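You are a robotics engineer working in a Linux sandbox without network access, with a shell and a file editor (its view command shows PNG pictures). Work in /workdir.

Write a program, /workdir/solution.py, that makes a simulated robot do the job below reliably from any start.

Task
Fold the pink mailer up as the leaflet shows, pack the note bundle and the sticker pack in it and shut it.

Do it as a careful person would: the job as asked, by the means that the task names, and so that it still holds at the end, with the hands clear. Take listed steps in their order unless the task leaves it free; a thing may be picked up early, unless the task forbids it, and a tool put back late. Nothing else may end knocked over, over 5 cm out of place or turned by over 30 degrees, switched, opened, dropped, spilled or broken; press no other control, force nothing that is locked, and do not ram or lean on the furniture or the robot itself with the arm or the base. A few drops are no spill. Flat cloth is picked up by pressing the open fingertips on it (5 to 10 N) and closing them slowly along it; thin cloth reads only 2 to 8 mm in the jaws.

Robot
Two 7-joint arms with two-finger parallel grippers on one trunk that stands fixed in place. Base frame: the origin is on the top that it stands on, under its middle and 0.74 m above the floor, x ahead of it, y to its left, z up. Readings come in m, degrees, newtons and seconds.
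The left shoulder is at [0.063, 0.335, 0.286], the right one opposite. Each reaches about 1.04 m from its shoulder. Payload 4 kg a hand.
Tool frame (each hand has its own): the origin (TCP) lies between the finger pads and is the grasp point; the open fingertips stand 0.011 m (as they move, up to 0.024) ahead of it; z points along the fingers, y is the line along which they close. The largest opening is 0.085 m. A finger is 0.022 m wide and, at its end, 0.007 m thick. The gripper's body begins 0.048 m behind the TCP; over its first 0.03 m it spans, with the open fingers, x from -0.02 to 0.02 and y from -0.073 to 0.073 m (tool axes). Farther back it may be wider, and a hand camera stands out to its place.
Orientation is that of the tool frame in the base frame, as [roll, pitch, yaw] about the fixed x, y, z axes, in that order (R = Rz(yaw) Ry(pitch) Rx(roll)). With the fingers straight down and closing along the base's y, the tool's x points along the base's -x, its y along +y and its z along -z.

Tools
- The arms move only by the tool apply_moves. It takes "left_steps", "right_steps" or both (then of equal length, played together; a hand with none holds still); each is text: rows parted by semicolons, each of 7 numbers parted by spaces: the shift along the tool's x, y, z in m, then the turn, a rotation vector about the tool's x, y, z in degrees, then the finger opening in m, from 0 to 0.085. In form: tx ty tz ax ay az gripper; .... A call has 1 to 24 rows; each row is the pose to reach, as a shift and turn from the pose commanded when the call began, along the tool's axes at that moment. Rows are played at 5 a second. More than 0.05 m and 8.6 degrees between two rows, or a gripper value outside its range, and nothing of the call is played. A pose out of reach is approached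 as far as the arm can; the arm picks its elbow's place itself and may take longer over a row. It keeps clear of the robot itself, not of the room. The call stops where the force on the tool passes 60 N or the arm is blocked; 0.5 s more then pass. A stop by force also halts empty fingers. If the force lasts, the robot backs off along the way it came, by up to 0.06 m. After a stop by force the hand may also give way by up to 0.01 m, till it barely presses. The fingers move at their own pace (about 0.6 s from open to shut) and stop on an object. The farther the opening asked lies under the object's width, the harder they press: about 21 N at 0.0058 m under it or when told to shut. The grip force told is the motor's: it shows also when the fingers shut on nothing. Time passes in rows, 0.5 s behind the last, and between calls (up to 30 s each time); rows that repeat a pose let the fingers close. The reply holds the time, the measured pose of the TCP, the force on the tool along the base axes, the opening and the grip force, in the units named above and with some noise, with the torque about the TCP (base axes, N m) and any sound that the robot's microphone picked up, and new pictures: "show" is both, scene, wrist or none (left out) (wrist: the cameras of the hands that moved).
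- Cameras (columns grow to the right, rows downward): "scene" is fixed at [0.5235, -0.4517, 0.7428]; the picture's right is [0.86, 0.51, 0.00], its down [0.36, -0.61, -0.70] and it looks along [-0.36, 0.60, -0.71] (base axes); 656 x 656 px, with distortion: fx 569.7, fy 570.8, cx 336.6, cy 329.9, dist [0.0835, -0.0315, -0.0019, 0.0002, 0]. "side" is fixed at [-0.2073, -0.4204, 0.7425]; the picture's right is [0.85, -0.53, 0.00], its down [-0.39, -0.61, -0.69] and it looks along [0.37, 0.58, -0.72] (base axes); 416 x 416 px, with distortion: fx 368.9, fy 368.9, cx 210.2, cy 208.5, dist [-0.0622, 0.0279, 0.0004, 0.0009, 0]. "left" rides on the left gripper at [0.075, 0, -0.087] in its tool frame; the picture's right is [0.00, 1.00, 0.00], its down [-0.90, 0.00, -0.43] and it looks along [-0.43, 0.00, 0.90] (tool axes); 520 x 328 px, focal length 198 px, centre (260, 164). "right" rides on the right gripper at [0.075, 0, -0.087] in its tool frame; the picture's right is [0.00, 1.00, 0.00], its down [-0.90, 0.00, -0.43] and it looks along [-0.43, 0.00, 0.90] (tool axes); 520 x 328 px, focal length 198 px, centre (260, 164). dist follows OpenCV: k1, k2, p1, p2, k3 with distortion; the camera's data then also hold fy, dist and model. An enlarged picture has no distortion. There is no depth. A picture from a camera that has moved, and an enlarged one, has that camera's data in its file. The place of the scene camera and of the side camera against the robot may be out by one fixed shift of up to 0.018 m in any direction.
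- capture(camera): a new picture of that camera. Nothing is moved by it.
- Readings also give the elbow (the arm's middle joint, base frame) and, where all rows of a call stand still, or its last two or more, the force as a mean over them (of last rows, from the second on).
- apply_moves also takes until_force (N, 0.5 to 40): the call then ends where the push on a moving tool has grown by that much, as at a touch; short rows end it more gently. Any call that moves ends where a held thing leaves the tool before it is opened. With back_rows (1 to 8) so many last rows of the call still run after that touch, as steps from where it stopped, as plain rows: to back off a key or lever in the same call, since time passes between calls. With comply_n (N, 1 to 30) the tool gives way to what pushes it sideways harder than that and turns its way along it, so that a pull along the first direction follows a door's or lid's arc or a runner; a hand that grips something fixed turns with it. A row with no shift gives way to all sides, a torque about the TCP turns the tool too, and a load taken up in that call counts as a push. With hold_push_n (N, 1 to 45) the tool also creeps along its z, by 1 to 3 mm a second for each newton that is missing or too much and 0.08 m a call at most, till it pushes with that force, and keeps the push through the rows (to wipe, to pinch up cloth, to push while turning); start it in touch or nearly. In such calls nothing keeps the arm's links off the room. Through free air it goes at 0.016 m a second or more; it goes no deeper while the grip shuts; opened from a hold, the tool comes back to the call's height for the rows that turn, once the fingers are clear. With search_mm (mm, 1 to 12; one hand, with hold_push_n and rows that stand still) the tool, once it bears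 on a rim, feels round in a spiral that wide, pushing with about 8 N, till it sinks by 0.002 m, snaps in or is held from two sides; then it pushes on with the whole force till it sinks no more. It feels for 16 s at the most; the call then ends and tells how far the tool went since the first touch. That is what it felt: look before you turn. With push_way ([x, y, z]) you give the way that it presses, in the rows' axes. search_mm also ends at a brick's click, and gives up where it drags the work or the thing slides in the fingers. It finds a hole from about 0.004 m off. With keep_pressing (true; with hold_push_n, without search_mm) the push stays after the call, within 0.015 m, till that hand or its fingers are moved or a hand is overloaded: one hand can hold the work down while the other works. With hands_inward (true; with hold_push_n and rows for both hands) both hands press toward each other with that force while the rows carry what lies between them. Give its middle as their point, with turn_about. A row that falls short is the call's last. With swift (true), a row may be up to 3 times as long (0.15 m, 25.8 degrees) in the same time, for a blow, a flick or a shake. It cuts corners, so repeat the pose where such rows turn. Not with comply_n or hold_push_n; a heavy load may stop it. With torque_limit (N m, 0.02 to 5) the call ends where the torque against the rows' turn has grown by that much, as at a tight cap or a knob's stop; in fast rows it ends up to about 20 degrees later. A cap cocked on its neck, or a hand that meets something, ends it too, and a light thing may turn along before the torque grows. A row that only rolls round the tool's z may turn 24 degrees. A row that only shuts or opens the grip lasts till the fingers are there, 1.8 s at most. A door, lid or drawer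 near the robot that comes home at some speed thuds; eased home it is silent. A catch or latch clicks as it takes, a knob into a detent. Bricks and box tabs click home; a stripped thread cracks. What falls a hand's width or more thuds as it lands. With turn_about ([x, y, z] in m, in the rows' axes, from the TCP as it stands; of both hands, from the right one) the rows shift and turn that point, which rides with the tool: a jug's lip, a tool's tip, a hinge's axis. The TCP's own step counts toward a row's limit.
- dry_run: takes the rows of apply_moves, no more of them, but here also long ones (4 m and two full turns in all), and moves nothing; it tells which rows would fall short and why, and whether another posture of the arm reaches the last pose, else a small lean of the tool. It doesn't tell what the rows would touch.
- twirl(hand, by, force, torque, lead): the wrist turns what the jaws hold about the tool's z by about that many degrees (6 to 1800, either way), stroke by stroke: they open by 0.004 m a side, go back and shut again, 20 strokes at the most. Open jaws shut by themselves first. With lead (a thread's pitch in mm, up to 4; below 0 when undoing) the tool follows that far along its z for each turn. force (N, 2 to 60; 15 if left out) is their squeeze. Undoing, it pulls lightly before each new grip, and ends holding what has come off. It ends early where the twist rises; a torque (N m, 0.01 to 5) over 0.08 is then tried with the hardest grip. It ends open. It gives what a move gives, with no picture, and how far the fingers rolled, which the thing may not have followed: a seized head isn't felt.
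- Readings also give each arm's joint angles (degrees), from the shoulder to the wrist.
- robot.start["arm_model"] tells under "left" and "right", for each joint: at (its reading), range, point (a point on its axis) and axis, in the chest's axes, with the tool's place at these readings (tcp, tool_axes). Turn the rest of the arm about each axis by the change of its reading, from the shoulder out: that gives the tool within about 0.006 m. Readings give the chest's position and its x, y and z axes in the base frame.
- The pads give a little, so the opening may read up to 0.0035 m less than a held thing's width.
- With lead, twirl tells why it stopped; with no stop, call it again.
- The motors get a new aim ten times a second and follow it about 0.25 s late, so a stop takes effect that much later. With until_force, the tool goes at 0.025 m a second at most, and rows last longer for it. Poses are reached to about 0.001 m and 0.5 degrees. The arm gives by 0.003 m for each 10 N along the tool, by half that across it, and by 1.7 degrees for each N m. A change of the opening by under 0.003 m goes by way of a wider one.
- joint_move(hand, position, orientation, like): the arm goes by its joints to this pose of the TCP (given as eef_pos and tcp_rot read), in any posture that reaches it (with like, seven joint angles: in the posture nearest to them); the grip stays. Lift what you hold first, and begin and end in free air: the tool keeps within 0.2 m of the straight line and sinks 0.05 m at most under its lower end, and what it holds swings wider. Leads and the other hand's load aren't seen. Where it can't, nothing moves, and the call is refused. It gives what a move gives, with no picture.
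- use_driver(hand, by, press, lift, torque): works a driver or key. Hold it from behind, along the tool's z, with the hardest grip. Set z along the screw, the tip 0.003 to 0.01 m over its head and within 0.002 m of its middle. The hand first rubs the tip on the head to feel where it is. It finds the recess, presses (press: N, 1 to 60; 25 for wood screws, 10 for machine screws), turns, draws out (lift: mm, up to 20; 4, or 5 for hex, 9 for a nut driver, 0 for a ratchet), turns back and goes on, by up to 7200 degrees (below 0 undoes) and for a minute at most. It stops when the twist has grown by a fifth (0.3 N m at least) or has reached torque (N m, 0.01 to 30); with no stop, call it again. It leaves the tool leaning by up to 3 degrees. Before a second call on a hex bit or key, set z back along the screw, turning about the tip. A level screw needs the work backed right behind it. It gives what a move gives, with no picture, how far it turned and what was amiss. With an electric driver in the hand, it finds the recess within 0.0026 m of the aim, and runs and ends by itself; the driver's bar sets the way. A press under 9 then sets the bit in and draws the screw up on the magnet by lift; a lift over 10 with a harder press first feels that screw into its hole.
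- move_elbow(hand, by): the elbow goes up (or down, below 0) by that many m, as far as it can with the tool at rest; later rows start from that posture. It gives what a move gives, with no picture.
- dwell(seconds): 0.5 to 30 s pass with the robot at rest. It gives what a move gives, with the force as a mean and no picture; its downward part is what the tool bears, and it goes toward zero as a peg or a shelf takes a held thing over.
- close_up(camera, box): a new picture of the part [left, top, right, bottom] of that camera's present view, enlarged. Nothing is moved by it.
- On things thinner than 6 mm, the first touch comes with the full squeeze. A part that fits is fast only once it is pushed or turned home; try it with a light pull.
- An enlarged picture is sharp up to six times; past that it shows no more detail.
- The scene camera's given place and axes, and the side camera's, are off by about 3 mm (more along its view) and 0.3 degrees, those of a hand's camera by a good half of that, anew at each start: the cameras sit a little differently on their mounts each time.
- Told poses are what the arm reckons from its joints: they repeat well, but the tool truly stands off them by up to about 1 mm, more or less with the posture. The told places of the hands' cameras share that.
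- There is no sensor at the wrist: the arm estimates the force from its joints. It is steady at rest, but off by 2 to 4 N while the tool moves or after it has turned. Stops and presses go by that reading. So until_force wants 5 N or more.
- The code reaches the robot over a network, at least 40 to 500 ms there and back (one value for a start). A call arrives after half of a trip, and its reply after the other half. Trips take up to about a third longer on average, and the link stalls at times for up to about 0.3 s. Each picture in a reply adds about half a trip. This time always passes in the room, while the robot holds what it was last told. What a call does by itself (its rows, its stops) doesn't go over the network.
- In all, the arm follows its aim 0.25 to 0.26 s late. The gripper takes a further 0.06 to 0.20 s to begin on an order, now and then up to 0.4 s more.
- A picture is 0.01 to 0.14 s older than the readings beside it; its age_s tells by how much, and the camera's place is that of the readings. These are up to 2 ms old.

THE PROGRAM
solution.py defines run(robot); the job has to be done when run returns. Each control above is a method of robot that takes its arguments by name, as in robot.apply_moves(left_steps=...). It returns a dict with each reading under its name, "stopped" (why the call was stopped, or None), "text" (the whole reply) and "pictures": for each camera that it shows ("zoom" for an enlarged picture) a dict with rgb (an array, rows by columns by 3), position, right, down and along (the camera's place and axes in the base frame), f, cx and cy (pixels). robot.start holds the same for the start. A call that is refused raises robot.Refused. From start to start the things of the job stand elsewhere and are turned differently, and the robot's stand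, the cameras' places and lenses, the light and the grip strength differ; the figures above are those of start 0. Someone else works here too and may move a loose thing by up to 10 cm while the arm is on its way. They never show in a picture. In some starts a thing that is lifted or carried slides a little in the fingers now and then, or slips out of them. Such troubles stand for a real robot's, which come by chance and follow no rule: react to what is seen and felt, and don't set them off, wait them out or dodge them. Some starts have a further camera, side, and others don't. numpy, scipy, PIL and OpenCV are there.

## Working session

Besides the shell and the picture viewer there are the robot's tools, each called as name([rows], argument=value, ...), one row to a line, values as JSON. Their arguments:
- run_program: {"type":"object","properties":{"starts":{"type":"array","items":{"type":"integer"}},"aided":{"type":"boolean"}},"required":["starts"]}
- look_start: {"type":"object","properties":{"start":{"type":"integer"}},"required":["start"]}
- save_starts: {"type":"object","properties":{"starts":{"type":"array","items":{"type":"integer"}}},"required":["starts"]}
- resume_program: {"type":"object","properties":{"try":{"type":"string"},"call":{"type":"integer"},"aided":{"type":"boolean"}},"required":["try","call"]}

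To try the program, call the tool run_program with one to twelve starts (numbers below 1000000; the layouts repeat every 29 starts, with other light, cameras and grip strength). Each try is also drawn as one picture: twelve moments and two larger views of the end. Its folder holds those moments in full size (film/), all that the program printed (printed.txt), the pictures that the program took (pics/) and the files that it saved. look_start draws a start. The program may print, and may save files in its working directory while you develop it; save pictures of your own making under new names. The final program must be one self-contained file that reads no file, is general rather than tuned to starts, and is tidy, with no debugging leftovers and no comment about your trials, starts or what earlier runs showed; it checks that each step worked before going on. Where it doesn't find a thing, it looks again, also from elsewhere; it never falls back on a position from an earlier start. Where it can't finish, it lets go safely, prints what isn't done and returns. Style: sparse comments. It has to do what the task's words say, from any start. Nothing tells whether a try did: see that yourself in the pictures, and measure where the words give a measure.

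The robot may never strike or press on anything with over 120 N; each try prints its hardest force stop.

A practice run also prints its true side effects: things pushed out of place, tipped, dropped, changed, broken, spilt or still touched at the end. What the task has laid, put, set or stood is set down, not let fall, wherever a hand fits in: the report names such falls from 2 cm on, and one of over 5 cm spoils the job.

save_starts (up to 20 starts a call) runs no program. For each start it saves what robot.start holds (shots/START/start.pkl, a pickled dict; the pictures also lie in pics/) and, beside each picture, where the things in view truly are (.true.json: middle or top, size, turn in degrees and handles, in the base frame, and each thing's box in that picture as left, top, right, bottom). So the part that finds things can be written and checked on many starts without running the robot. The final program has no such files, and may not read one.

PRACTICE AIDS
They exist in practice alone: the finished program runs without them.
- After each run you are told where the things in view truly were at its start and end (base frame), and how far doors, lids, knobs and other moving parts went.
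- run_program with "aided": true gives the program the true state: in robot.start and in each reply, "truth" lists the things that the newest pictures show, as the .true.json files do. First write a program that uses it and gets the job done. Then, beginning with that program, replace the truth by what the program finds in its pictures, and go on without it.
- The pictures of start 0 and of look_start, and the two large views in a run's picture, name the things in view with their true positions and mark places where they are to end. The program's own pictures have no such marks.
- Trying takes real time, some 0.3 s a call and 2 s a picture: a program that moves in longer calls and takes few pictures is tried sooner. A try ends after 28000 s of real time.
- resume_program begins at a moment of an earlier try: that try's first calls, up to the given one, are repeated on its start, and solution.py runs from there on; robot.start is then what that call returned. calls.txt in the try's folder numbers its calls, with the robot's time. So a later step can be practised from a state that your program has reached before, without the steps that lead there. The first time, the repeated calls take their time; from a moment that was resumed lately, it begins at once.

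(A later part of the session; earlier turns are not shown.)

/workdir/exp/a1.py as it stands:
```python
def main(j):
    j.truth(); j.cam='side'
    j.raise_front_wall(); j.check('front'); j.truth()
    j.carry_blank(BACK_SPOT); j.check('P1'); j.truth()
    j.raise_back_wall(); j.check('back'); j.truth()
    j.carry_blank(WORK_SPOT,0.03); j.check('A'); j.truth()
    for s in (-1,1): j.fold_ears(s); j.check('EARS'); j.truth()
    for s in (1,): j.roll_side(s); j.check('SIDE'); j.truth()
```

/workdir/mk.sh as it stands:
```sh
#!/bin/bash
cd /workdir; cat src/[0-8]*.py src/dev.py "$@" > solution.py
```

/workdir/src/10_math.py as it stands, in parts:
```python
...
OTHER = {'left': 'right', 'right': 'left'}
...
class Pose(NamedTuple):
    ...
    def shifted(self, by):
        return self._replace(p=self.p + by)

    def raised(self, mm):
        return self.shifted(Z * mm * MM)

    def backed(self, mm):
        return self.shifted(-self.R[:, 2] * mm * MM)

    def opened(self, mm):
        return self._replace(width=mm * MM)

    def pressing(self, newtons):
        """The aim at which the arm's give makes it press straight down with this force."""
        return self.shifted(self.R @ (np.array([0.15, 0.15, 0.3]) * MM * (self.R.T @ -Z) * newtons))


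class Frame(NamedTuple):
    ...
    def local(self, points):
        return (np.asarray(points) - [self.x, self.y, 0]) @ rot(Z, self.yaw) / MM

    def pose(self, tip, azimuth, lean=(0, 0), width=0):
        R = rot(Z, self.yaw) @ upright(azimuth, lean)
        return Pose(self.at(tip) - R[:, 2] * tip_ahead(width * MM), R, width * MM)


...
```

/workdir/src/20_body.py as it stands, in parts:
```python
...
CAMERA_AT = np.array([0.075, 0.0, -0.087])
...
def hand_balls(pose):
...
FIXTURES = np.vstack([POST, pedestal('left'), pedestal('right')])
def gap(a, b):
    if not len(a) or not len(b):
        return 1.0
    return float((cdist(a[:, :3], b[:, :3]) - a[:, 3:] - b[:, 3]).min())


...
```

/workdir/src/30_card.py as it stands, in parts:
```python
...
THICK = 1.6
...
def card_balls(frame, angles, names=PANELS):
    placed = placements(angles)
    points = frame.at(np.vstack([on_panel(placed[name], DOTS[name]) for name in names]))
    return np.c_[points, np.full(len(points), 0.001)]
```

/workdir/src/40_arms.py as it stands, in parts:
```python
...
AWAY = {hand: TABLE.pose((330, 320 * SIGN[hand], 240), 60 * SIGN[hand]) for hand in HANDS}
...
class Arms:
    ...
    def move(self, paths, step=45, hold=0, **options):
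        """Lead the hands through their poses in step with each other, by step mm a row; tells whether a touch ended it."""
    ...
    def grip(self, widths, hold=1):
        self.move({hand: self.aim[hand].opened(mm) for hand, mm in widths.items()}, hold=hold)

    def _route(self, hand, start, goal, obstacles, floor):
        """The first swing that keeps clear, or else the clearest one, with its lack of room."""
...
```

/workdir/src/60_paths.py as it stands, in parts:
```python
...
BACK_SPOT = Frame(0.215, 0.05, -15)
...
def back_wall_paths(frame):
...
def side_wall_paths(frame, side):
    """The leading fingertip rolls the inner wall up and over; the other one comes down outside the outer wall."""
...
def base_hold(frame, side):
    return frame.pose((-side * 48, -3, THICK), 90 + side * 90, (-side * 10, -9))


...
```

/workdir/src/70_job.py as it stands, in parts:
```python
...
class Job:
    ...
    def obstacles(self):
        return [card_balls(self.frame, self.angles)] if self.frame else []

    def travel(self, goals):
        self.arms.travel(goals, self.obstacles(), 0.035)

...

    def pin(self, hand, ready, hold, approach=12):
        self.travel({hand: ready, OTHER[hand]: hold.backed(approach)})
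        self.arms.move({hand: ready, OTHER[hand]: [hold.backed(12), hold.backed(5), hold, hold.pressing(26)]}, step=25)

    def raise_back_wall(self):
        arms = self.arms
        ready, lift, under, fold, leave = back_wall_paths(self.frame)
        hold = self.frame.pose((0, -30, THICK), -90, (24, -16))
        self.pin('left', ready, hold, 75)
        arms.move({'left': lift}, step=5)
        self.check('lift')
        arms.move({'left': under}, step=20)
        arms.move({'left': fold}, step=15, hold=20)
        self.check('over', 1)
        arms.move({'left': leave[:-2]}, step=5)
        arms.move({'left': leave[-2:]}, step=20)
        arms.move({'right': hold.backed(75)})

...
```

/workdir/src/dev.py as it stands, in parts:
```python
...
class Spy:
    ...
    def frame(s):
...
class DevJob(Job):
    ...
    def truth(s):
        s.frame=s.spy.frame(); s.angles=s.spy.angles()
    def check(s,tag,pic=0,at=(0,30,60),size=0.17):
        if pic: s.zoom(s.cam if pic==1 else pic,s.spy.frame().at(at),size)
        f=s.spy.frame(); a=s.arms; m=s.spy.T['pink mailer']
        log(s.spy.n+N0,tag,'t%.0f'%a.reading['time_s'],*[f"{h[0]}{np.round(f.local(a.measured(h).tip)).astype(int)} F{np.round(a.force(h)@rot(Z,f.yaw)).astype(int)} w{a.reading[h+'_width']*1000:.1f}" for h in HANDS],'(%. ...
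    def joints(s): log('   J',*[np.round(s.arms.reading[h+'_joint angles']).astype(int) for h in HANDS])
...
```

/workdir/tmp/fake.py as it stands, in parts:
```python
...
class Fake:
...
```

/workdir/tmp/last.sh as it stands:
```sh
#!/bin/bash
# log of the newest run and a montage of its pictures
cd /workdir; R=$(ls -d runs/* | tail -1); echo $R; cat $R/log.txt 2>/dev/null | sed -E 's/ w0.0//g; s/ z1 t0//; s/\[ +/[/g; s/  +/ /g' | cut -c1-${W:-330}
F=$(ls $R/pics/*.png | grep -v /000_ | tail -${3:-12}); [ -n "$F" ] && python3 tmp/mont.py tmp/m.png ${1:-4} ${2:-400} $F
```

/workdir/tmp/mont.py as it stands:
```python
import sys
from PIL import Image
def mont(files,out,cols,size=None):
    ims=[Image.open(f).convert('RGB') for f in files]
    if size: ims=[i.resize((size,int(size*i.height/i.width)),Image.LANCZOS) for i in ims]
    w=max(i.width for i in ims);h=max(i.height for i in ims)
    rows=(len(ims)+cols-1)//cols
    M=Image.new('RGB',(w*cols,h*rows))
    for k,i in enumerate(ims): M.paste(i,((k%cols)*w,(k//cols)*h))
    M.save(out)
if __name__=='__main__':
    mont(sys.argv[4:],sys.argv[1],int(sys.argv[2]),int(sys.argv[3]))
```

```bash
cd /workdir && ls runs/025_start24/film; python3 - <<'EOF'
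from PIL import Image
im=Image.open('/workdir/runs/025_start24/film.png'); print(im.size)
w,h=im.size
im.crop((0,int(h*0.55),w,h)).resize((w*2//3,int(h*0.45)*2//3)).save('/workdir/tmp/m.png')
EOF
```

```text
00_0s.png
01_6s.png
02_12s.png
03_12s.png
04_19s.png
05_25s.png
06_30s.png
07_36s.png
08_45s.png
09_45s.png
10_50s.png
11_50s.png
(1280, 1000)
```

View /workdir/tmp/m.png

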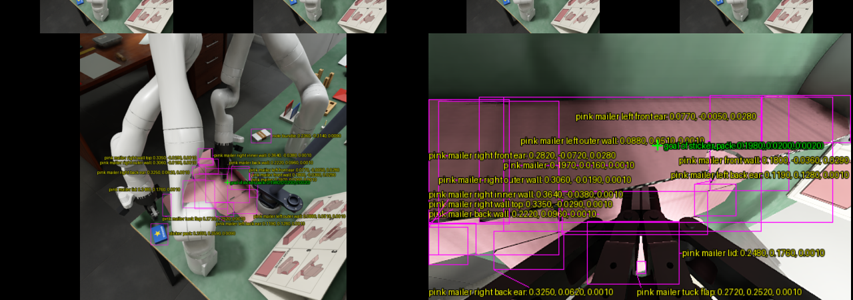

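```bash
cd /workdir && python3 tmp/mont.py tmp/m.png 3 500 runs/025_start24/film/07_36s.png runs/025_start24/film/09_45s.png runs/025_start24/film/11_50s.png; tail -5 runs/025_start24/calls.txt | cut -c1-900
```

```text
13 37.1 s apply_moves
14 38.0 s apply_moves
15 44.9 s apply_moves
16 48.0 s apply_moves
17 50.1 s apply_moves
```

View /workdir/tmp/m.png

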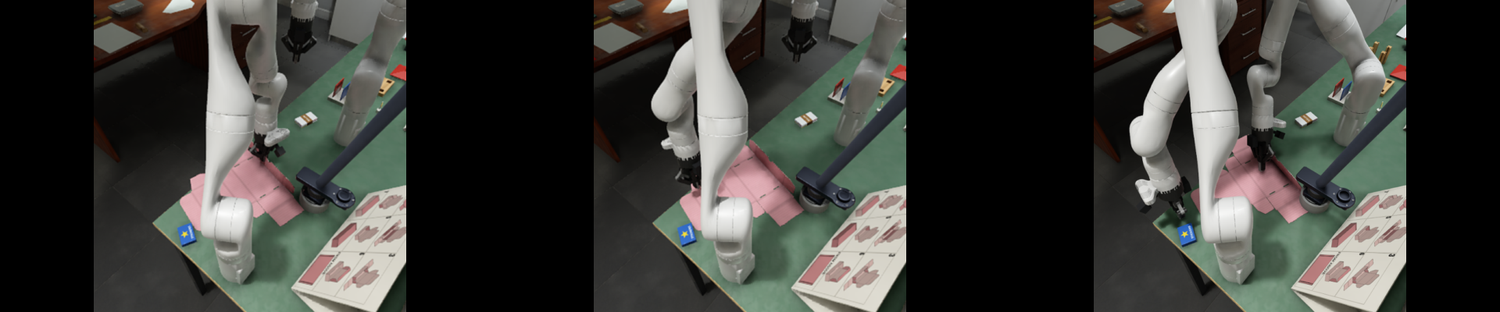

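```bash
cd /workdir && cat > tmp/t4.py <<'EOF'
exec(open('/workdir/tmp/fake.py').read())
np.set_printoptions(precision=0,suppress=True)
f=BACK_SPOT; hold=f.pose((0,-30,THICK),-90,(24,-16))
wall=card_balls(f,{'front':85},['front'])
for b in (75,60,40,20,10,0):
    q=hold.backed(b); print(b,f.local(q.tip),gap(hand_balls(q),wall)*1000, f.local(q.p+q.R@CAMERA_AT))
r=Fake(24); j=Job(r); j.frame=f; j.angles={'front':85}
j.travel(dict(AWAY))
lack,rows=j.arms._route('right',j.arms.aim['right'],hold.backed(75),[FIXTURES]+j.obstacles(),0.035)
print(lack)
for q in rows: print(f.local(q.tip),gap(hand_balls(q),wall)*1000)
EOF
python3 tmp/t4.py
```

```text
75 [ 30. -50.  67.] 9.650050775600517 [  70. -152.  145.]
60 [ 24. -46.  54.] 1.7098000035553036 [  64. -148.  132.]
40 [ 16. -41.  37.] 0.37057828322561903 [  56. -143.  114.]
20 [  8. -35.  19.] -4.152510405611639 [  48. -137.   96.]
10 [  4. -33.  10.] -6.582493644188819 [  44. -135.   88.]
0 [ -0. -30.   2.] -8.769728252222764 [  40. -132.   79.]
0
[ 192. -295.  219.] 298.9116437086358
[ 176. -262.  199.] 258.00682530067274
[ 158. -230.  179.] 217.25984060310782
[ 140. -199.  160.] 176.8040721015788
[ 120. -168.  141.] 136.9125979084777
[  99. -137.  122.] 98.22420315828207
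[  77. -107.  104.] 62.63766781020323
[ 54. -78.  85.] 31.09975247462883
[ 30. -50.  67.] 9.650050775600517
```

```bash
cd /workdir && python3 - <<'EOF'
p='src/70_job.py'; s=open(p).read()
a=s.index('    def pin('); b=s.index("        arms.move({'left': lift}, step=5)")
s=s[:a]+'''    def pin(self, hand, ready, hold, approach=()):
        way = [*approach, hold.raised(12)]
        self.travel({hand: ready, OTHER[hand]: way[0]})
        if approach:
            self.arms.move({OTHER[hand]: way[1:]}, step=20)
        self.arms.move({hand: ready, OTHER[hand]: hold.pressing(26)}, step=6)

    def raise_back_wall(self):
        arms = self.arms
        ready, lift, under, fold, leave = back_wall_paths(self.frame)
        *approach, hold = (self.frame.pose(tip, -90, (24, -16)) for tip in ((10, -22, 75), (4, -22, 25), (0, -29, 3)))
        self.pin('left', ready, hold, approach)
        self.check('pinned')
'''+s[b:]
s=s.replace("arms.move({'right': hold.backed(75)})","arms.move({'right': [hold.raised(12), *approach[::-1]]}, step=20)")
open(p,'w').write(s)
EOF
./mk.sh exp/a1.py
```

```text
(no output)
```

run_program(starts=[24], aided=true)

```text
start 24: the program ran to its end; ended at 205 s after 86 calls; force stops 0; side effects: none; picture: runs/026_start24/film.png
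truly, at the start (base frame, m): pink mailer middle [0.201, -0.034, 0.001], turned 87.0 degrees; note bundle middle [0.236, -0.314, 0.009], turned 73.0 degrees; pink mailer inside top [0.197, -0.034, 0.002], turned 87.0 degrees; sticker pack middle [0.2, 0.343, 0.009], turned -81.0 degrees; pink mailer right front ear middle [0.289, 0.07, 0.001], turned to -0.0 degrees (shut 90.0, open 0.0); pink mailer front wall middle [0.285, -0.038, 0.001], turned to 0.0 degrees (shut 90.0, open 0.0); pink mailer right inner wall middle [0.21, 0.141, 0.001], turned to 0.0 degrees (shut 90.0, open 0.0); pink mailer right wall top middle [0.208, 0.111, 0.001], turned to 0.0 degrees (shut 90.0, open 0.0); pink mailer right outer wall middle [0.207, 0.08, 0.001], turned to -0.0 degrees (shut 90.0, open 0.0); pink mailer left front ear middle [0.279, -0.146, 0.001], turned to -0.0 degrees (shut 90.0, open 0.0); pink mailer left inner wall middle [0.193, -0.21, 0.001], turned to 0.0 degrees (shut 90.0, open 0.0); pink mailer left wall top middle [0.194, -0.179, 0.001], turned to 0.0 degrees (shut 90.0, open 0.0); pink mailer left outer wall middle [0.196, -0.149, 0.001], turned to -0.0 degrees (shut 90.0, open 0.0); pink mailer right back ear middle [0.124, 0.078, 0.001], turned to 0.0 degrees (shut 90.0, open 0.0); pink mailer back wall middle [0.117, -0.03, 0.001], turned to -0.0 degrees (shut 90.0, open 0.0)
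truly, at the end (base frame, m): pink mailer middle [0.236, 0.011, 0.022], turned 91.0 degrees; note bundle middle [0.236, -0.314, 0.009], turned 73.0 degrees; pink mailer inside top [0.232, 0.011, 0.022], turned 91.0 degrees; sticker pack middle [0.236, 0.359, 0.009], turned -26.0 degrees; pink mailer right wall top middle [0.221, 0.095, 0.086], turned to 34.8 degrees (shut 90.0, open 0.0); pink mailer right inner wall middle [0.224, 0.071, 0.073], turned to 89.6 degrees (shut 90.0, open 0.0); pink mailer left back ear middle [0.197, -0.076, 0.037], turned to 88.2 degrees (shut 90.0, open 0.0); pink mailer left front ear middle [0.268, -0.083, 0.052], turned to 70.1 degrees (shut 90.0, open 0.0); pink mailer right outer wall middle [0.228, 0.096, 0.056], turned to 85.2 degrees (shut 90.0, open 0.0); pink mailer right front ear middle [0.262, 0.092, 0.065], turned to 88.6 degrees (shut 90.0, open 0.0); pink mailer left outer wall middle [0.239, -0.103, 0.014], turned to 2.7 degrees (shut 90.0, open 0.0); pink mailer right back ear middle [0.193, 0.092, 0.05], turned to 88.6 degrees (shut 90.0, open 0.0); pink mailer front wall middle [0.289, 0.009, 0.062], turned to 81.8 degrees (shut 90.0, open 0.0); pink mailer back wall middle [0.171, 0.008, 0.036], turned to 81.6 degrees (shut 90.0, open 0.0); pink mailer left wall top middle [0.239, -0.134, 0.013], turned to 0.5 degrees (shut 90.0, open 0.0); pink mailer right lid wing middle [0.12, 0.1, 0.112], turned to 0.2 degrees (shut 90.0, open 0.0)
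truly, parts that move: pink mailer right front ear turns from 90 (shut) to 0 (open) degrees: -0 at the start, -21.6 to 155.7 on the way, 88.6 at the end; pink mailer front wall turns from 90 (shut) to 0 (open) degrees: 0 at the start, 0 to 147.1 on the way, 81.8 at the end; pink mailer right inner wall turns from 90 (shut) to 0 (open) degrees: 0 at the start, 0 to 125.2 on the way, 89.6 at the end; pink mailer right wall top turns from 90 (shut) to 0 (open) degrees: 0 at the start, 0 to 60.5 on the way, 34.8 at the end; pink mailer right outer wall turns from 90 (shut) to 0 (open) degrees: -0 at the start, -0.2 to 91.8 on the way, 85.2 at the end; pink mailer left front ear turns from 90 (shut) to 0 (open) degrees: -0 at the start, -21.6 to 154.6 on the way, 70.1 at the end; pink mailer left inner wall turns from 90 (shut) to 0 (open) degrees: 0 at the start, 0 to 0 on the way, -0 at the end; pink mailer left wall top turns from 90 (shut) to 0 (open) degrees: 0 at the start, 0 to 0.5 on the way, 0.5 at the end
```

```bash
cd /workdir && W=200 tmp/last.sh 4 400 12 | tail -n +10
```

```text
 J [44 42 59 140 -57 40 -13] [35 31 -8 123 -46 35 -107]
18 pinned t51 l[0 291 13] F[0 -2 -1] r[0 -28 4] F[1 -4 22] (214 49 -14.8) front=81 fe-=-7 fe+=-7
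19 lift t55 l[-1 269 38] F[-1 9 7] r[0 -28 4] F[1 -4 23] (214 49 -15.0) front=81 fe-=-7 fe+=-7 flap=46
24 over t70 l[-1 33 19] F[1 4 8] r[0 -28 5] F[1 -4 22] (214 49 -14.9) back=145 front=81 be-=-17 fe-=-7 lid=-45 be+=-17 fe+=-7 flap=16
27 back t77 l[-1 180 55] F[-1 -1 -1] r[10 -22 75] F[0 0 0] (214 49 -15.0) back=78 front=81 fe-=-7 lid=-22 be+=-5 fe+=-7 flap=16
 J [64 28 -1 116 1 36 130] [14 -3 11 117 1 65 -63]
31 grip t89 l[31 -56 26] F[1 0 -1] w2.0 r[206 -326 241] F[0 -2 2] (214 48 -14.7) back=75 front=90 be-=-5 fe-=-7 lid=-22 be+=-5 fe+=-7
32 carried t93 l[31 -56 26] F[-2 0 -1] w2.0 r[-319 -102 241] F[-2 1 2] (227 -1 90.2) back=73 front=90 be-=-5 fe-=-7 lid=-22 be+=-5 fe+=-7
34 A t96 l[31 -56 71] F[-2 1 -2] w24.8 r[-320 -104 241] F[-2 0 2] (226 -0 90.1) back=73 front=85 be-=-5 fe-=-7 lid=-22 be+=-5 fe+=-7
 J [85 45 58 132 -72 54 -63] [2 40 -19 127 -28 23 9]
37 ear t108 l[48 -3 3] F[3 1 24] r[-51 -27 9] F[-1 1 0] (226 -1 90.2) back=73 front=80 be-=-5 fe-=155 be+=-5 fe+=-7
38 ear t111 l[48 -3 3] F[3 1 24] r[-125 -10 9] F[-1 1 1] (226 -1 90.2) back=73 front=71 be-=-5 fe-=88 be+=-5 fe+=-7
41 ear t122 l[48 -3 3] F[2 2 24] r[-52 34 7] F[-2 -1 0] (226 -1 90.2) back=71 front=73 be-=155 fe-=111 lid=-22 be+=-5 fe+=-7
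42 ear t125 l[48 -3 3] F[2 2 24] r[-125 21 8] F[0 1 1] (226 -1 90.2) back=71 front=74 be-=88 fe-=70 be+=-5 fe+=-7
43 EARS t126 l[48 -3 27] F[-1 0 -1] r[-126 20 7] F[0 1 1] (226 -0 90.2) back=71 front=74 be-=88 fe-=70 be+=-5 fe+=-7
 J [43 43 38 128 -68 52 49] [49 33 5 131 -47 23 -89]
46 ear t137 l[49 -27 8] F[-1 -1 0] r[-48 -3 3] F[-3 1 28] (226 -0 90.2) back=71 front=81 be-=88 fe-=70 be+=-4 fe+=156
47 ear t140 l[124 -10 9] F[-3 1 -1] r[-48 -3 3] F[-3 2 28] (226 -0 90.2) back=71 front=77 be-=88 fe-=70 be+=-4 fe+=88
50 ear t152 l[50 32 7] F[-2 0 0] r[-48 -3 3] F[-3 1 27] (226 0 90.2) back=73 front=78 be-=88 fe-=70 lid=-22 be+=154 fe+=111
51 ear t155 l[123 20 7] F[0 0 0] r[-48 -3 3] F[-2 1 27] (226 0 90.2) back=73 front=76 be-=88 fe-=70 be+=89 fe+=70
52 EARS t156 l[123 20 7] F[-1 0 0] r[-48 -3 27] F[0 1 0] (226 0 90.2) back=73 front=76 be-=88 fe-=70 be+=89 fe+=70
 J [102 40 74 130 -51 62 -84] [49 32 5 131 -48 22 -89]
56 stroke t161 l[86 -2 37] F[-1 1 0] r[-48 -3 3] F[-3 1 25] (226 0 90.2) back=78 front=76 be-=88 fe-=70 be+=89 fe+=70
57 stroke t165 l[87 2 39] F[-1 0 0] r[-47 -3 3] F[-3 1 25] (226 0 90.2) back=78 front=85 be-=88 fe-=70 be+=89 fe+=70
58 squared t167 l[220 1 13] F[-1 1 -1] r[-47 -3 3] F[-3 2 25] (226 0 90.2) back=78 front=85 be-=88 fe-=70 fe+=70
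59 lift t171 l[193 0 44] F[8 1 10] r[-47 -3 3] F[-3 1 25] (226 -0 90.2) back=78 front=85 be-=88 fe-=70 be+=89 fe+=70 i+=46 r+=4
60 under t175 l[206 -1 4] F[7 1 15] r[-47 -3 3] F[-3 1 25] (226 0 90.2) back=78 front=85 be-=88 fe-=70 be+=89 fe+=70 i+=21
 J [16 38 16 143 -61 34 63] [48 34 3 132 -50 20 -87]
61 roll t176 l[199 -1 4] F[2 -1 5] r[-47 -3 3] F[-3 1 25] (226 -0 90.2) back=78 front=85 be-=88 fe-=70 be+=89 fe+=70 i+=28 r+=4
62 roll t177 l[194 0 16] F[-2 1 0] r[-47 -3 3] F[-3 1 25] (226 -0 90.3) back=78 front=85 be-=88 fe-=70 be+=89 fe+=70 i+=30 o+=5 r+=6
63 roll t178 l[187 0 29] F[-1 1 -1] r[-47 -3 3] F[-3 2 25] (226 -0 90.3) back=78 front=85 be-=88 fe-=70 be+=89 fe+=70 i+=34 o+=9 r+=7
64 roll t180 l[174 0 42] F[0 0 -1] r[-47 -3 3] F[-3 1 25] (226 -0 90.3) back=78 front=85 be-=88 fe-=70 be+=89 fe+=70 i+=41 o+=14 r+=11
65 roll t181 l[153 0 52] F[1 1 -1] r[-47 -3 3] F[-3 2 24] (226 -0 90.3) back=78 front=85 be-=88 fe-=70 be+=89 fe+=70 i+=58 o+=18 r+=14
67 roll t182 l[135 -1 64] F[0 1 1] w9.2 r[-47 -3 3] F[-3 2 25] (226 -0 90.3) back=78 front=80 be-=88 fe-=70 be+=89 fe+=74 i+=64 o+=36 r+=12
68 roll t184 l[116 -1 63] F[-1 2 1] w34.4 r[-47 -3 3] F[-3 2 24] (226 -0 90.3) back=78 front=79 be-=88 fe-=70 be+=89 fe+=81 i+=72 o+=57 r+=12
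70 roll t185 l[99 -1 54] F[-1 2 3] w54.0 r[-47 -3 3] F[-3 2 25] (226 -0 90.3) back=78 front=79 be-=88 fe-=70 be+=89 fe+=86 i+=78 o+=76 r+=11
71 roll t187 l[83 0 50] F[-2 0 1] w52.4 r[-47 -3 3] F[-3 2 24] (226 -0 90.3) back=78 front=79 be-=88 fe-=70 be+=89 fe+=89 i+=81 o+=89 r+=11
73 roll t188 l[72 0 49] F[0 1 2] w36.8 r[-47 -3 3] F[-3 2 24] (226 -0 90.3) back=78 front=79 be-=88 fe-=70 be+=97 fe+=98 i+=90 o+=92 r+=10
74 roll t190 l[71 -1 43] F[-1 0 2] w33.2 r[-47 -3 3] F[-3 2 24] (226 -0 90.3) back=78 front=79 be-=88 fe-=70 be+=95 fe+=96 i+=106 o+=91 r+=10
76 roll t192 l[73 -1 39] F[-2 1 1] w28.4 r[-47 -3 3] F[-3 2 24] (226 -0 90.3) back=78 front=79 be-=88 fe-=70 be+=90 fe+=90 i+=122 o+=90 r+=10
77 roll t193 l[75 -1 34] F[-1 1 4] w25.2 r[-47 -3 3] F[-3 2 24] (226 -0 90.3) back=78 front=79 be-=88 fe-=70 be+=90 fe+=90 i+=125 o+=90 r+=17
79 roll t195 l[77 -1 28] F[1 1 12] w20.0 r[-47 -3 3] F[-3 1 24] (226 -0 90.3) back=79 front=80 be-=88 fe-=70 be+=90 fe+=90 i+=121 o+=90 r+=35
80 roll t197 l[80 -2 19] F[-2 -1 6] w14.0 r[-47 -3 3] F[-3 2 24] (226 0 90.4) back=80 front=80 be-=88 fe-=70 be+=90 fe+=90 i+=122 o+=90 r+=47
82 roll t198 l[83 -2 18] F[-2 1 9] w7.6 r[-47 -3 3] F[-3 1 24] (226 0 90.4) back=81 front=81 be-=88 fe-=70 be+=90 fe+=90 i+=122 o+=90 r+=57
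83 squeeze t202 l[83 -2 17] F[-4 1 8] w6.4 r[-48 -3 3] F[-3 1 24] (226 0 90.4) back=82 front=82 be-=88 fe-=70 be+=90 fe+=90 i+=119 o+=90 r+=60
84 open t204 l[83 -2 18] F[-2 -2 1] w24.0 r[-47 -3 3] F[-3 2 24] (226 0 90.4) back=82 front=82 be-=88 fe-=70 be+=90 fe+=90 i+=117 o+=90 r+=51
86 done t205 l[75 9 79] F[-2 1 -1] w24.4 r[-59 8 28] F[1 1 0] (236 11 91.1 z22 t13) back=82 front=82 be-=88 fe-=70 o-=3 be+=89 fe+=89 i+=90 o+=85 r+=35
86 SIDE t205 l[75 9 79] F[-2 1 -1] w24.4 r[-59 8 28] F[1 1 0] (236 11 91.1 z22 t13) back=82 front=82 be-=88 fe-=70 o-=3 be+=89 fe+=89 i+=90 o+=85 r+=35
```

View /workdir/tmp/m.png

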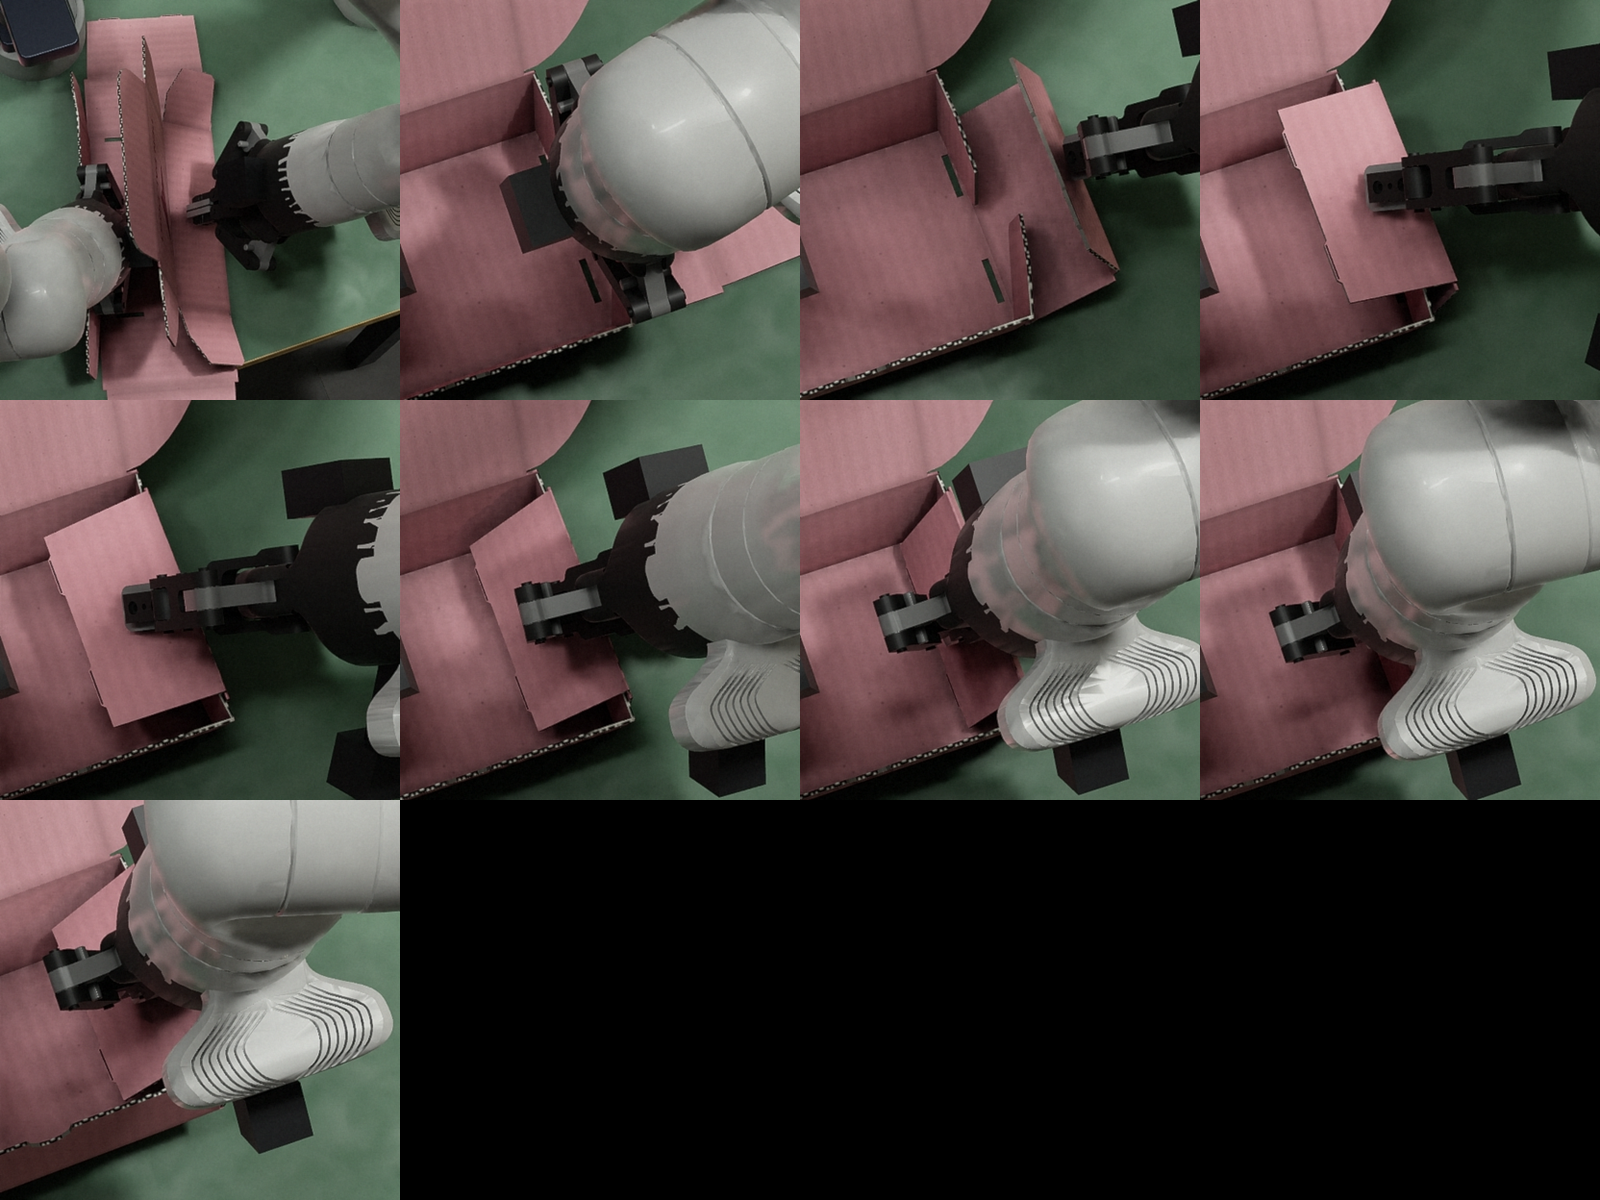

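```bash
cd /workdir && sed -n '80,86p' runs/026_start24/calls.txt; cat > exp/a2.py <<'EOF'
N0=83
def main(j):
    j.cam='side'; j.spy.capture(camera='scene'); j.spy.capture(camera='side'); j.truth()
    a=j.arms; hand='left'; at=(90,0,40),0.1
    ready, lift, under, roll = side_wall_paths(j.frame, 1)
    a.aim[hand]=a.aim[hand].opened(0)
    j.check('start')
    p=a.aim[hand]
    for d in (2,4,6,8,10,12):
        a.move({hand:p.raised(-d)},hold=1); j.check('down%d'%d)
    a.grip({hand:24}); j.check('open')
    a.move({hand:a.aim[hand].raised(70)}); j.check('up')
    a.move({hand:a.aim[hand].shifted(np.array([0,0.1,0.05]))}); j.check('away',1,*at)
EOF
./mk.sh exp/a2.py
```

```text
80 196.6 s apply_moves
81 198.0 s apply_moves
82 198.2 s close_up
83 201.9 s apply_moves
84 203.6 s apply_moves
85 204.7 s apply_moves
86 204.9 s close_up
```

resume_program(try="026_start24", call=83, aided=true)

```text
start 24: the program ran to its end; ended at 214 s after 13 calls; force stops 0; side effects: wj mailer is still touched; picture: runs/027_start24/film.png
truly, at the start (base frame, m): pink mailer middle [0.201, -0.034, 0.001], turned 87.0 degrees; note bundle middle [0.236, -0.314, 0.009], turned 73.0 degrees; pink mailer inside top [0.197, -0.034, 0.002], turned 87.0 degrees; sticker pack middle [0.2, 0.343, 0.009], turned -81.0 degrees; pink mailer right front ear middle [0.289, 0.07, 0.001], turned to -0.0 degrees (shut 90.0, open 0.0); pink mailer front wall middle [0.285, -0.038, 0.001], turned to 0.0 degrees (shut 90.0, open 0.0); pink mailer right inner wall middle [0.21, 0.141, 0.001], turned to 0.0 degrees (shut 90.0, open 0.0); pink mailer right wall top middle [0.208, 0.111, 0.001], turned to 0.0 degrees (shut 90.0, open 0.0); pink mailer right outer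 wall middle [0.207, 0.08, 0.001], turned to -0.0 degrees (shut 90.0, open 0.0); pink mailer left front ear middle [0.279, -0.146, 0.001], turned to -0.0 degrees (shut 90.0, open 0.0); pink mailer left inner wall middle [0.193, -0.21, 0.001], turned to 0.0 degrees (shut 90.0, open 0.0); pink mailer left wall top middle [0.194, -0.179, 0.001], turned to 0.0 degrees (shut 90.0, open 0.0); pink mailer left outer wall middle [0.196, -0.149, 0.001], turned to -0.0 degrees (shut 90.0, open 0.0); pink mailer right back ear middle [0.124, 0.078, 0.001], turned to 0.0 degrees (shut 90.0, open 0.0); pink mailer back wall middle [0.117, -0.03, 0.001], turned to -0.0 degrees (shut 90.0, open 0.0)
truly, at the end (base frame, m): pink mailer middle [0.226, 0.001, 0.001], turned 90.0 degrees; note bundle middle [0.236, -0.314, 0.009], turned 73.0 degrees; pink mailer inside top [0.222, 0.0, 0.002], turned 90.0 degrees; sticker pack middle [0.236, 0.359, 0.009], turned -26.0 degrees; pink mailer left front ear middle [0.264, -0.091, 0.031], turned to 69.9 degrees (shut 90.0, open 0.0); pink mailer left back ear middle [0.19, -0.084, 0.032], turned to 88.5 degrees (shut 90.0, open 0.0); pink mailer left outer wall middle [0.227, -0.114, 0.001], turned to 0.4 degrees (shut 90.0, open 0.0); pink mailer front wall middle [0.286, 0.001, 0.029], turned to 82.4 degrees (shut 90.0, open 0.0); pink mailer back wall middle [0.165, 0.0, 0.029], turned to 78.3 degrees (shut 90.0, open 0.0); pink mailer left wall top middle [0.227, -0.145, 0.001], turned to -0.0 degrees (shut 90.0, open 0.0); pink mailer right wall top middle [0.226, 0.123, 0.048], turned to 33.1 degrees (shut 90.0, open 0.0); pink mailer right inner wall middle [0.226, 0.097, 0.062], turned to 71.1 degrees (shut 90.0, open 0.0);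 pink mailer left inner wall middle [0.227, -0.175, 0.002], turned to -0.0 degrees (shut 90.0, open 0.0); pink mailer right front ear middle [0.261, 0.085, 0.031], turned to 87.6 degrees (shut 90.0, open 0.0); pink mailer lid middle [0.128, 0.0, 0.103], turned to -21.9 degrees (shut 90.0, open 0.0); pink mailer left lid wing middle [0.128, -0.099, 0.104], turned to 0.1 degrees (shut 90.0, open 0.0)
truly, parts that move: pink mailer right front ear turns from 90 (shut) to 0 (open) degrees: -0 at the start, -21.6 to 155.7 on the way, 87.6 at the end; pink mailer front wall turns from 90 (shut) to 0 (open) degrees: 0 at the start, 0 to 147.1 on the way, 82.4 at the end; pink mailer right inner wall turns from 90 (shut) to 0 (open) degrees: 0 at the start, 0 to 125.2 on the way, 71.1 at the end; pink mailer right wall top turns from 90 (shut) to 0 (open) degrees: 0 at the start, 0 to 60.5 on the way, 33.1 at the end; pink mailer right outer wall turns from 90 (shut) to 0 (open) degrees: -0 at the start, -0.2 to 91.8 on the way, 55.8 at the end; pink mailer left front ear turns from 90 (shut) to 0 (open) degrees: -0 at the start, -21.6 to 154.6 on the way, 69.9 at the end; pink mailer left inner wall turns from 90 (shut) to 0 (open) degrees: 0 at the start, 0 to 0 on the way, -0 at the end; pink mailer left wall top turns from 90 (shut) to 0 (open) degrees: 0 at the start, 0 to 0 on the way, -0 at the end
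```

```bash
cd /workdir && W=200 tmp/last.sh 2 500 12
```

```text
runs/027_start24
85 start t202 l[83 -2 18] F[-4 1 8] w6.4 r[-48 -3 3] F[-3 1 24] (226 0 90.4) back=82 front=82 be-=88 fe-=70 be+=90 fe+=90 i+=120 o+=90 r+=60
86 down2 t204 l[83 -2 18] F[-1 -2 16] w6.4 r[-48 -3 3] F[-3 2 25] (226 0 90.4) back=82 front=82 be-=88 fe-=70 be+=90 fe+=90 i+=120 o+=90 r+=60
87 down4 t205 l[83 -2 17] F[-1 0 21] w6.4 r[-48 -3 3] F[-3 2 24] (226 0 90.4) back=82 front=82 be-=88 fe-=70 be+=90 fe+=90 i+=120 o+=90 r+=60
88 down6 t206 l[83 -2 17] F[0 -1 23] w6.4 r[-48 -3 3] F[-3 2 24] (226 0 90.4) back=82 front=82 be-=88 fe-=70 be+=90 fe+=90 i+=120 o+=90 r+=60
89 down8 t207 l[83 -2 17] F[1 0 33] w6.4 r[-48 -3 3] F[-3 2 24] (226 0 90.4) back=82 front=82 be-=88 fe-=70 be+=90 fe+=90 i+=120 o+=90 r+=60
90 down10 t208 l[83 -2 17] F[0 0 35] w6.4 r[-48 -3 3] F[-2 2 24] (226 0 90.4) back=82 front=82 be-=88 fe-=70 be+=90 fe+=90 i+=120 o+=90 r+=60
91 down12 t209 l[83 -2 17] F[2 1 43] w6.4 r[-48 -3 3] F[-2 2 24] (226 0 90.4) back=82 front=82 be-=88 fe-=70 be+=90 fe+=90 i+=119 o+=90 r+=60
92 open t211 l[83 -2 18] F[-2 -1 0] w24.0 r[-48 -3 3] F[-3 2 24] (226 0 90.4) back=82 front=82 be-=88 fe-=70 be+=90 fe+=90 i+=115 o+=90 r+=52
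93 up t212 l[85 0 72] F[-1 1 0] w24.0 r[-47 -3 3] F[-3 2 25] (226 0 90.4) back=79 front=82 be-=88 fe-=70 be+=87 fe+=88 i+=74 o+=56 r+=32
96 away t214 l[184 -1 122] F[-1 0 0] w24.0 r[-48 -3 3] F[-3 2 24] (226 1 90.4) back=78 front=82 be-=88 fe-=70 lid=-22 fe+=88 i+=71 r+=33
```

```bash
cd /workdir
cat > exp/a2.py <<'EOF'
N0=83
def main(j):
    j.cam='side'; j.spy.capture(camera='scene'); j.spy.capture(camera='side'); j.truth()
    a=j.arms; hand='left'; at=(90,0,40),0.1; f=j.frame
    a.aim['right']=base_hold(f,1).pressing(26)
    def P(y,z,lean,w): return f.pose((86.9-w/2,y,z),-90,(0,-lean),w)
    a.move({hand:P(0,20,10,12)},hold=1); j.check('loose')
    a.move({hand:P(32,25,42,12)},step=8); j.check('lean',1,*at); j.joints()
    for z in (20,17,14,11,8):
        a.move({hand:P(32,z,42,12)}); j.check('down%d'%z)
    for w in (9,6):
        a.move({hand:P(32,z,42,w)},hold=1); j.check('w%d'%w)
    a.grip({hand:0},hold=2); j.check('shut',1,*at)
    a.move({hand:P(32,25,42,6).opened(24)}); j.check('open')
    a.move({hand:a.aim[hand].raised(70)}); j.check('up')
    a.move({hand:a.aim[hand].shifted(np.array([0,0.1,0.05]))}); j.check('away',1,*at)
EOF
./mk.sh exp/a2.py
```

```text
(no output)
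```

resume_program(try="026_start24", call=83, aided=true)

```text
start 24: the program ran to its end; ended at 220 s after 19 calls; force stops 0; side effects: wj mailer is still touched; picture: runs/028_start24/film.png
truly, at the start (base frame, m): pink mailer middle [0.201, -0.034, 0.001], turned 87.0 degrees; note bundle middle [0.236, -0.314, 0.009], turned 73.0 degrees; pink mailer inside top [0.197, -0.034, 0.002], turned 87.0 degrees; sticker pack middle [0.2, 0.343, 0.009], turned -81.0 degrees; pink mailer right front ear middle [0.289, 0.07, 0.001], turned to -0.0 degrees (shut 90.0, open 0.0); pink mailer front wall middle [0.285, -0.038, 0.001], turned to 0.0 degrees (shut 90.0, open 0.0); pink mailer right inner wall middle [0.21, 0.141, 0.001], turned to 0.0 degrees (shut 90.0, open 0.0); pink mailer right wall top middle [0.208, 0.111, 0.001], turned to 0.0 degrees (shut 90.0, open 0.0); pink mailer right outer wall middle [0.207, 0.08, 0.001], turned to -0.0 degrees (shut 90.0, open 0.0); pink mailer left front ear middle [0.279, -0.146, 0.001], turned to -0.0 degrees (shut 90.0, open 0.0); pink mailer left inner wall middle [0.193, -0.21, 0.001], turned to 0.0 degrees (shut 90.0, open 0.0); pink mailer left wall top middle [0.194, -0.179, 0.001], turned to 0.0 degrees (shut 90.0, open 0.0); pink mailer left outer wall middle [0.196, -0.149, 0.001], turned to -0.0 degrees (shut 90.0, open 0.0); pink mailer right back ear middle [0.124, 0.078, 0.001], turned to 0.0 degrees (shut 90.0, open 0.0); pink mailer back wall middle [0.117, -0.03, 0.001], turned to -0.0 degrees (shut 90.0, open 0.0)
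truly, at the end (base frame, m): pink mailer middle [0.226, 0.001, 0.001], turned 90.0 degrees; note bundle middle [0.236, -0.314, 0.009], turned 73.0 degrees; pink mailer inside top [0.222, 0.001, 0.002], turned 90.0 degrees; sticker pack middle [0.236, 0.359, 0.009], turned -26.0 degrees; pink mailer left front ear middle [0.263, -0.091, 0.03], turned to 69.9 degrees (shut 90.0, open 0.0); pink mailer left back ear middle [0.19, -0.084, 0.032], turned to 88.4 degrees (shut 90.0, open 0.0); pink mailer left outer wall middle [0.227, -0.114, 0.001], turned to 0.3 degrees (shut 90.0, open 0.0); pink mailer front wall middle [0.286, 0.001, 0.029], turned to 83.3 degrees (shut 90.0, open 0.0); pink mailer back wall middle [0.165, 0.0, 0.029], turned to 78.3 degrees (shut 90.0, open 0.0); pink mailer left wall top middle [0.227, -0.145, 0.001], turned to -0.0 degrees (shut 90.0, open 0.0); pink mailer left inner wall middle [0.227, -0.175, 0.001], turned to -0.0 degrees (shut 90.0, open 0.0); pink mailer right wall top middle [0.226, 0.122, 0.048], turned to 38.2 degrees (shut 90.0, open 0.0); pink mailer right lid wing middle [0.127, 0.099, 0.104], turned to 0.2 degrees (shut 90.0, open 0.0); pink mailer right inner wall middle [0.226, 0.096, 0.059], turned to 71.6 degrees (shut 90.0, open 0.0); pink mailer right front ear middle [0.261, 0.085, 0.031], turned to 87.8 degrees (shut 90.0, open 0.0); pink mailer lid middle [0.129, 0.0, 0.103], turned to -21.9 degrees (shut 90.0, open 0.0)
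truly, parts that move: pink mailer right front ear turns from 90 (shut) to 0 (open) degrees: -0 at the start, -0 to 89.8 on the way, 87.8 at the end; pink mailer front wall turns from 90 (shut) to 0 (open) degrees: 0 at the start, 0 to 83.3 on the way, 83.3 at the end; pink mailer right inner wall turns from 90 (shut) to 0 (open) degrees: 0 at the start, 0 to 123 on the way, 71.6 at the end; pink mailer right wall top turns from 90 (shut) to 0 (open) degrees: 0 at the start, 0 to 75.1 on the way, 38.2 at the end; pink mailer right outer wall turns from 90 (shut) to 0 (open) degrees: -0 at the start, -0 to 90.2 on the way, 50.9 at the end; pink mailer left front ear turns from 90 (shut) to 0 (open) degrees: -0 at the start, -0 to 69.9 on the way, 69.9 at the end; pink mailer left inner wall turns from 90 (shut) to 0 (open) degrees: 0 at the start, 0 to 0 on the way, -0 at the end; pink mailer left wall top turns from 90 (shut) to 0 (open) degrees: 0 at the start, 0 to 0 on the way, -0 at the end
```

```bash
cd /workdir && W=200 tmp/last.sh 3 500 12
```

```text
runs/028_start24
86 loose t204 l[81 2 16] F[-2 -1 -1] w12.0 r[-48 -3 3] F[-3 2 24] (226 0 90.4) back=82 front=82 be-=88 fe-=70 be+=90 fe+=90 i+=121 o+=90 r+=52
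89 lean t206 l[82 33 22] F[-1 1 -1] w12.0 r[-48 -3 3] F[-3 2 24] (226 0 90.4) back=82 front=82 be-=88 fe-=70 be+=90 fe+=90 i+=122 o+=90 r+=51
 J [51 51 24 110 -40 70 1] [48 34 3 132 -50 20 -87]
90 down20 t207 l[82 33 17] F[-2 0 1] w12.0 r[-48 -3 3] F[-2 2 25] (226 0 90.4) back=82 front=82 be-=88 fe-=70 be+=90 fe+=90 i+=123 o+=90 r+=52
91 down17 t208 l[82 33 15] F[-1 1 4] w12.0 r[-48 -3 3] F[-2 2 24] (226 0 90.4) back=82 front=82 be-=88 fe-=70 be+=90 fe+=90 i+=122 o+=90 r+=52
92 down14 t209 l[82 33 14] F[0 1 10] w12.0 r[-48 -3 3] F[-2 2 24] (226 0 90.4) back=82 front=82 be-=88 fe-=70 be+=90 fe+=90 i+=118 o+=90 r+=57
93 down11 t210 l[82 32 13] F[-1 2 16] w12.0 r[-47 -3 3] F[-2 2 25] (226 0 90.4) back=82 front=82 be-=88 fe-=70 be+=90 fe+=90 i+=112 o+=90 r+=63
94 down8 t211 l[81 32 12] F[0 2 21] w12.0 r[-47 -3 3] F[-3 2 25] (226 0 90.4) back=83 front=83 be-=88 fe-=70 be+=90 fe+=90 i+=108 o+=90 r+=66
95 w9 t213 l[82 32 12] F[-1 2 21] w9.2 r[-47 -3 3] F[-3 2 24] (226 0 90.4) back=83 front=83 be-=88 fe-=70 be+=90 fe+=90 i+=106 o+=90 r+=71
96 w6 t214 l[83 32 12] F[0 1 22] w6.8 r[-48 -3 3] F[-2 2 24] (226 1 90.4) back=83 front=83 be-=88 fe-=70 be+=90 fe+=90 i+=106 o+=90 r+=74
98 shut t215 l[84 32 12] F[-4 1 20] w6.4 r[-48 -3 3] F[-2 2 23] (226 1 90.4) back=83 front=83 be-=88 fe-=70 be+=90 fe+=90 i+=105 o+=90 r+=75
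99 open t217 l[85 33 22] F[-2 0 -1] w24.0 r[-48 -3 3] F[-2 1 25] (226 1 90.4) back=83 front=83 be-=88 fe-=70 be+=89 fe+=89 i+=107 o+=89 r+=62
100 up t218 l[85 34 92] F[0 1 -2] w24.0 r[-48 -3 3] F[-3 1 26] (226 1 90.4) back=79 front=83 be-=88 fe-=70 be+=87 fe+=88 i+=72 o+=51 r+=38
102 away t219 l[185 33 142] F[-2 1 0] w24.0 r[-48 -3 3] F[-3 1 26] (226 1 90.4) back=78 front=83 be-=88 fe-=70 lid=-22 fe+=88 i+=72 r+=38
```

```bash
cd /workdir && sed -i 's/,42,/,46,/g; s/for z in (20,17,14,11,8)/for z in (18,12,8,5,2)/; s/P(32,25,46/P(32,29,46/g' exp/a2.py && ./mk.sh exp/a2.py
```

```text
(no output)
```

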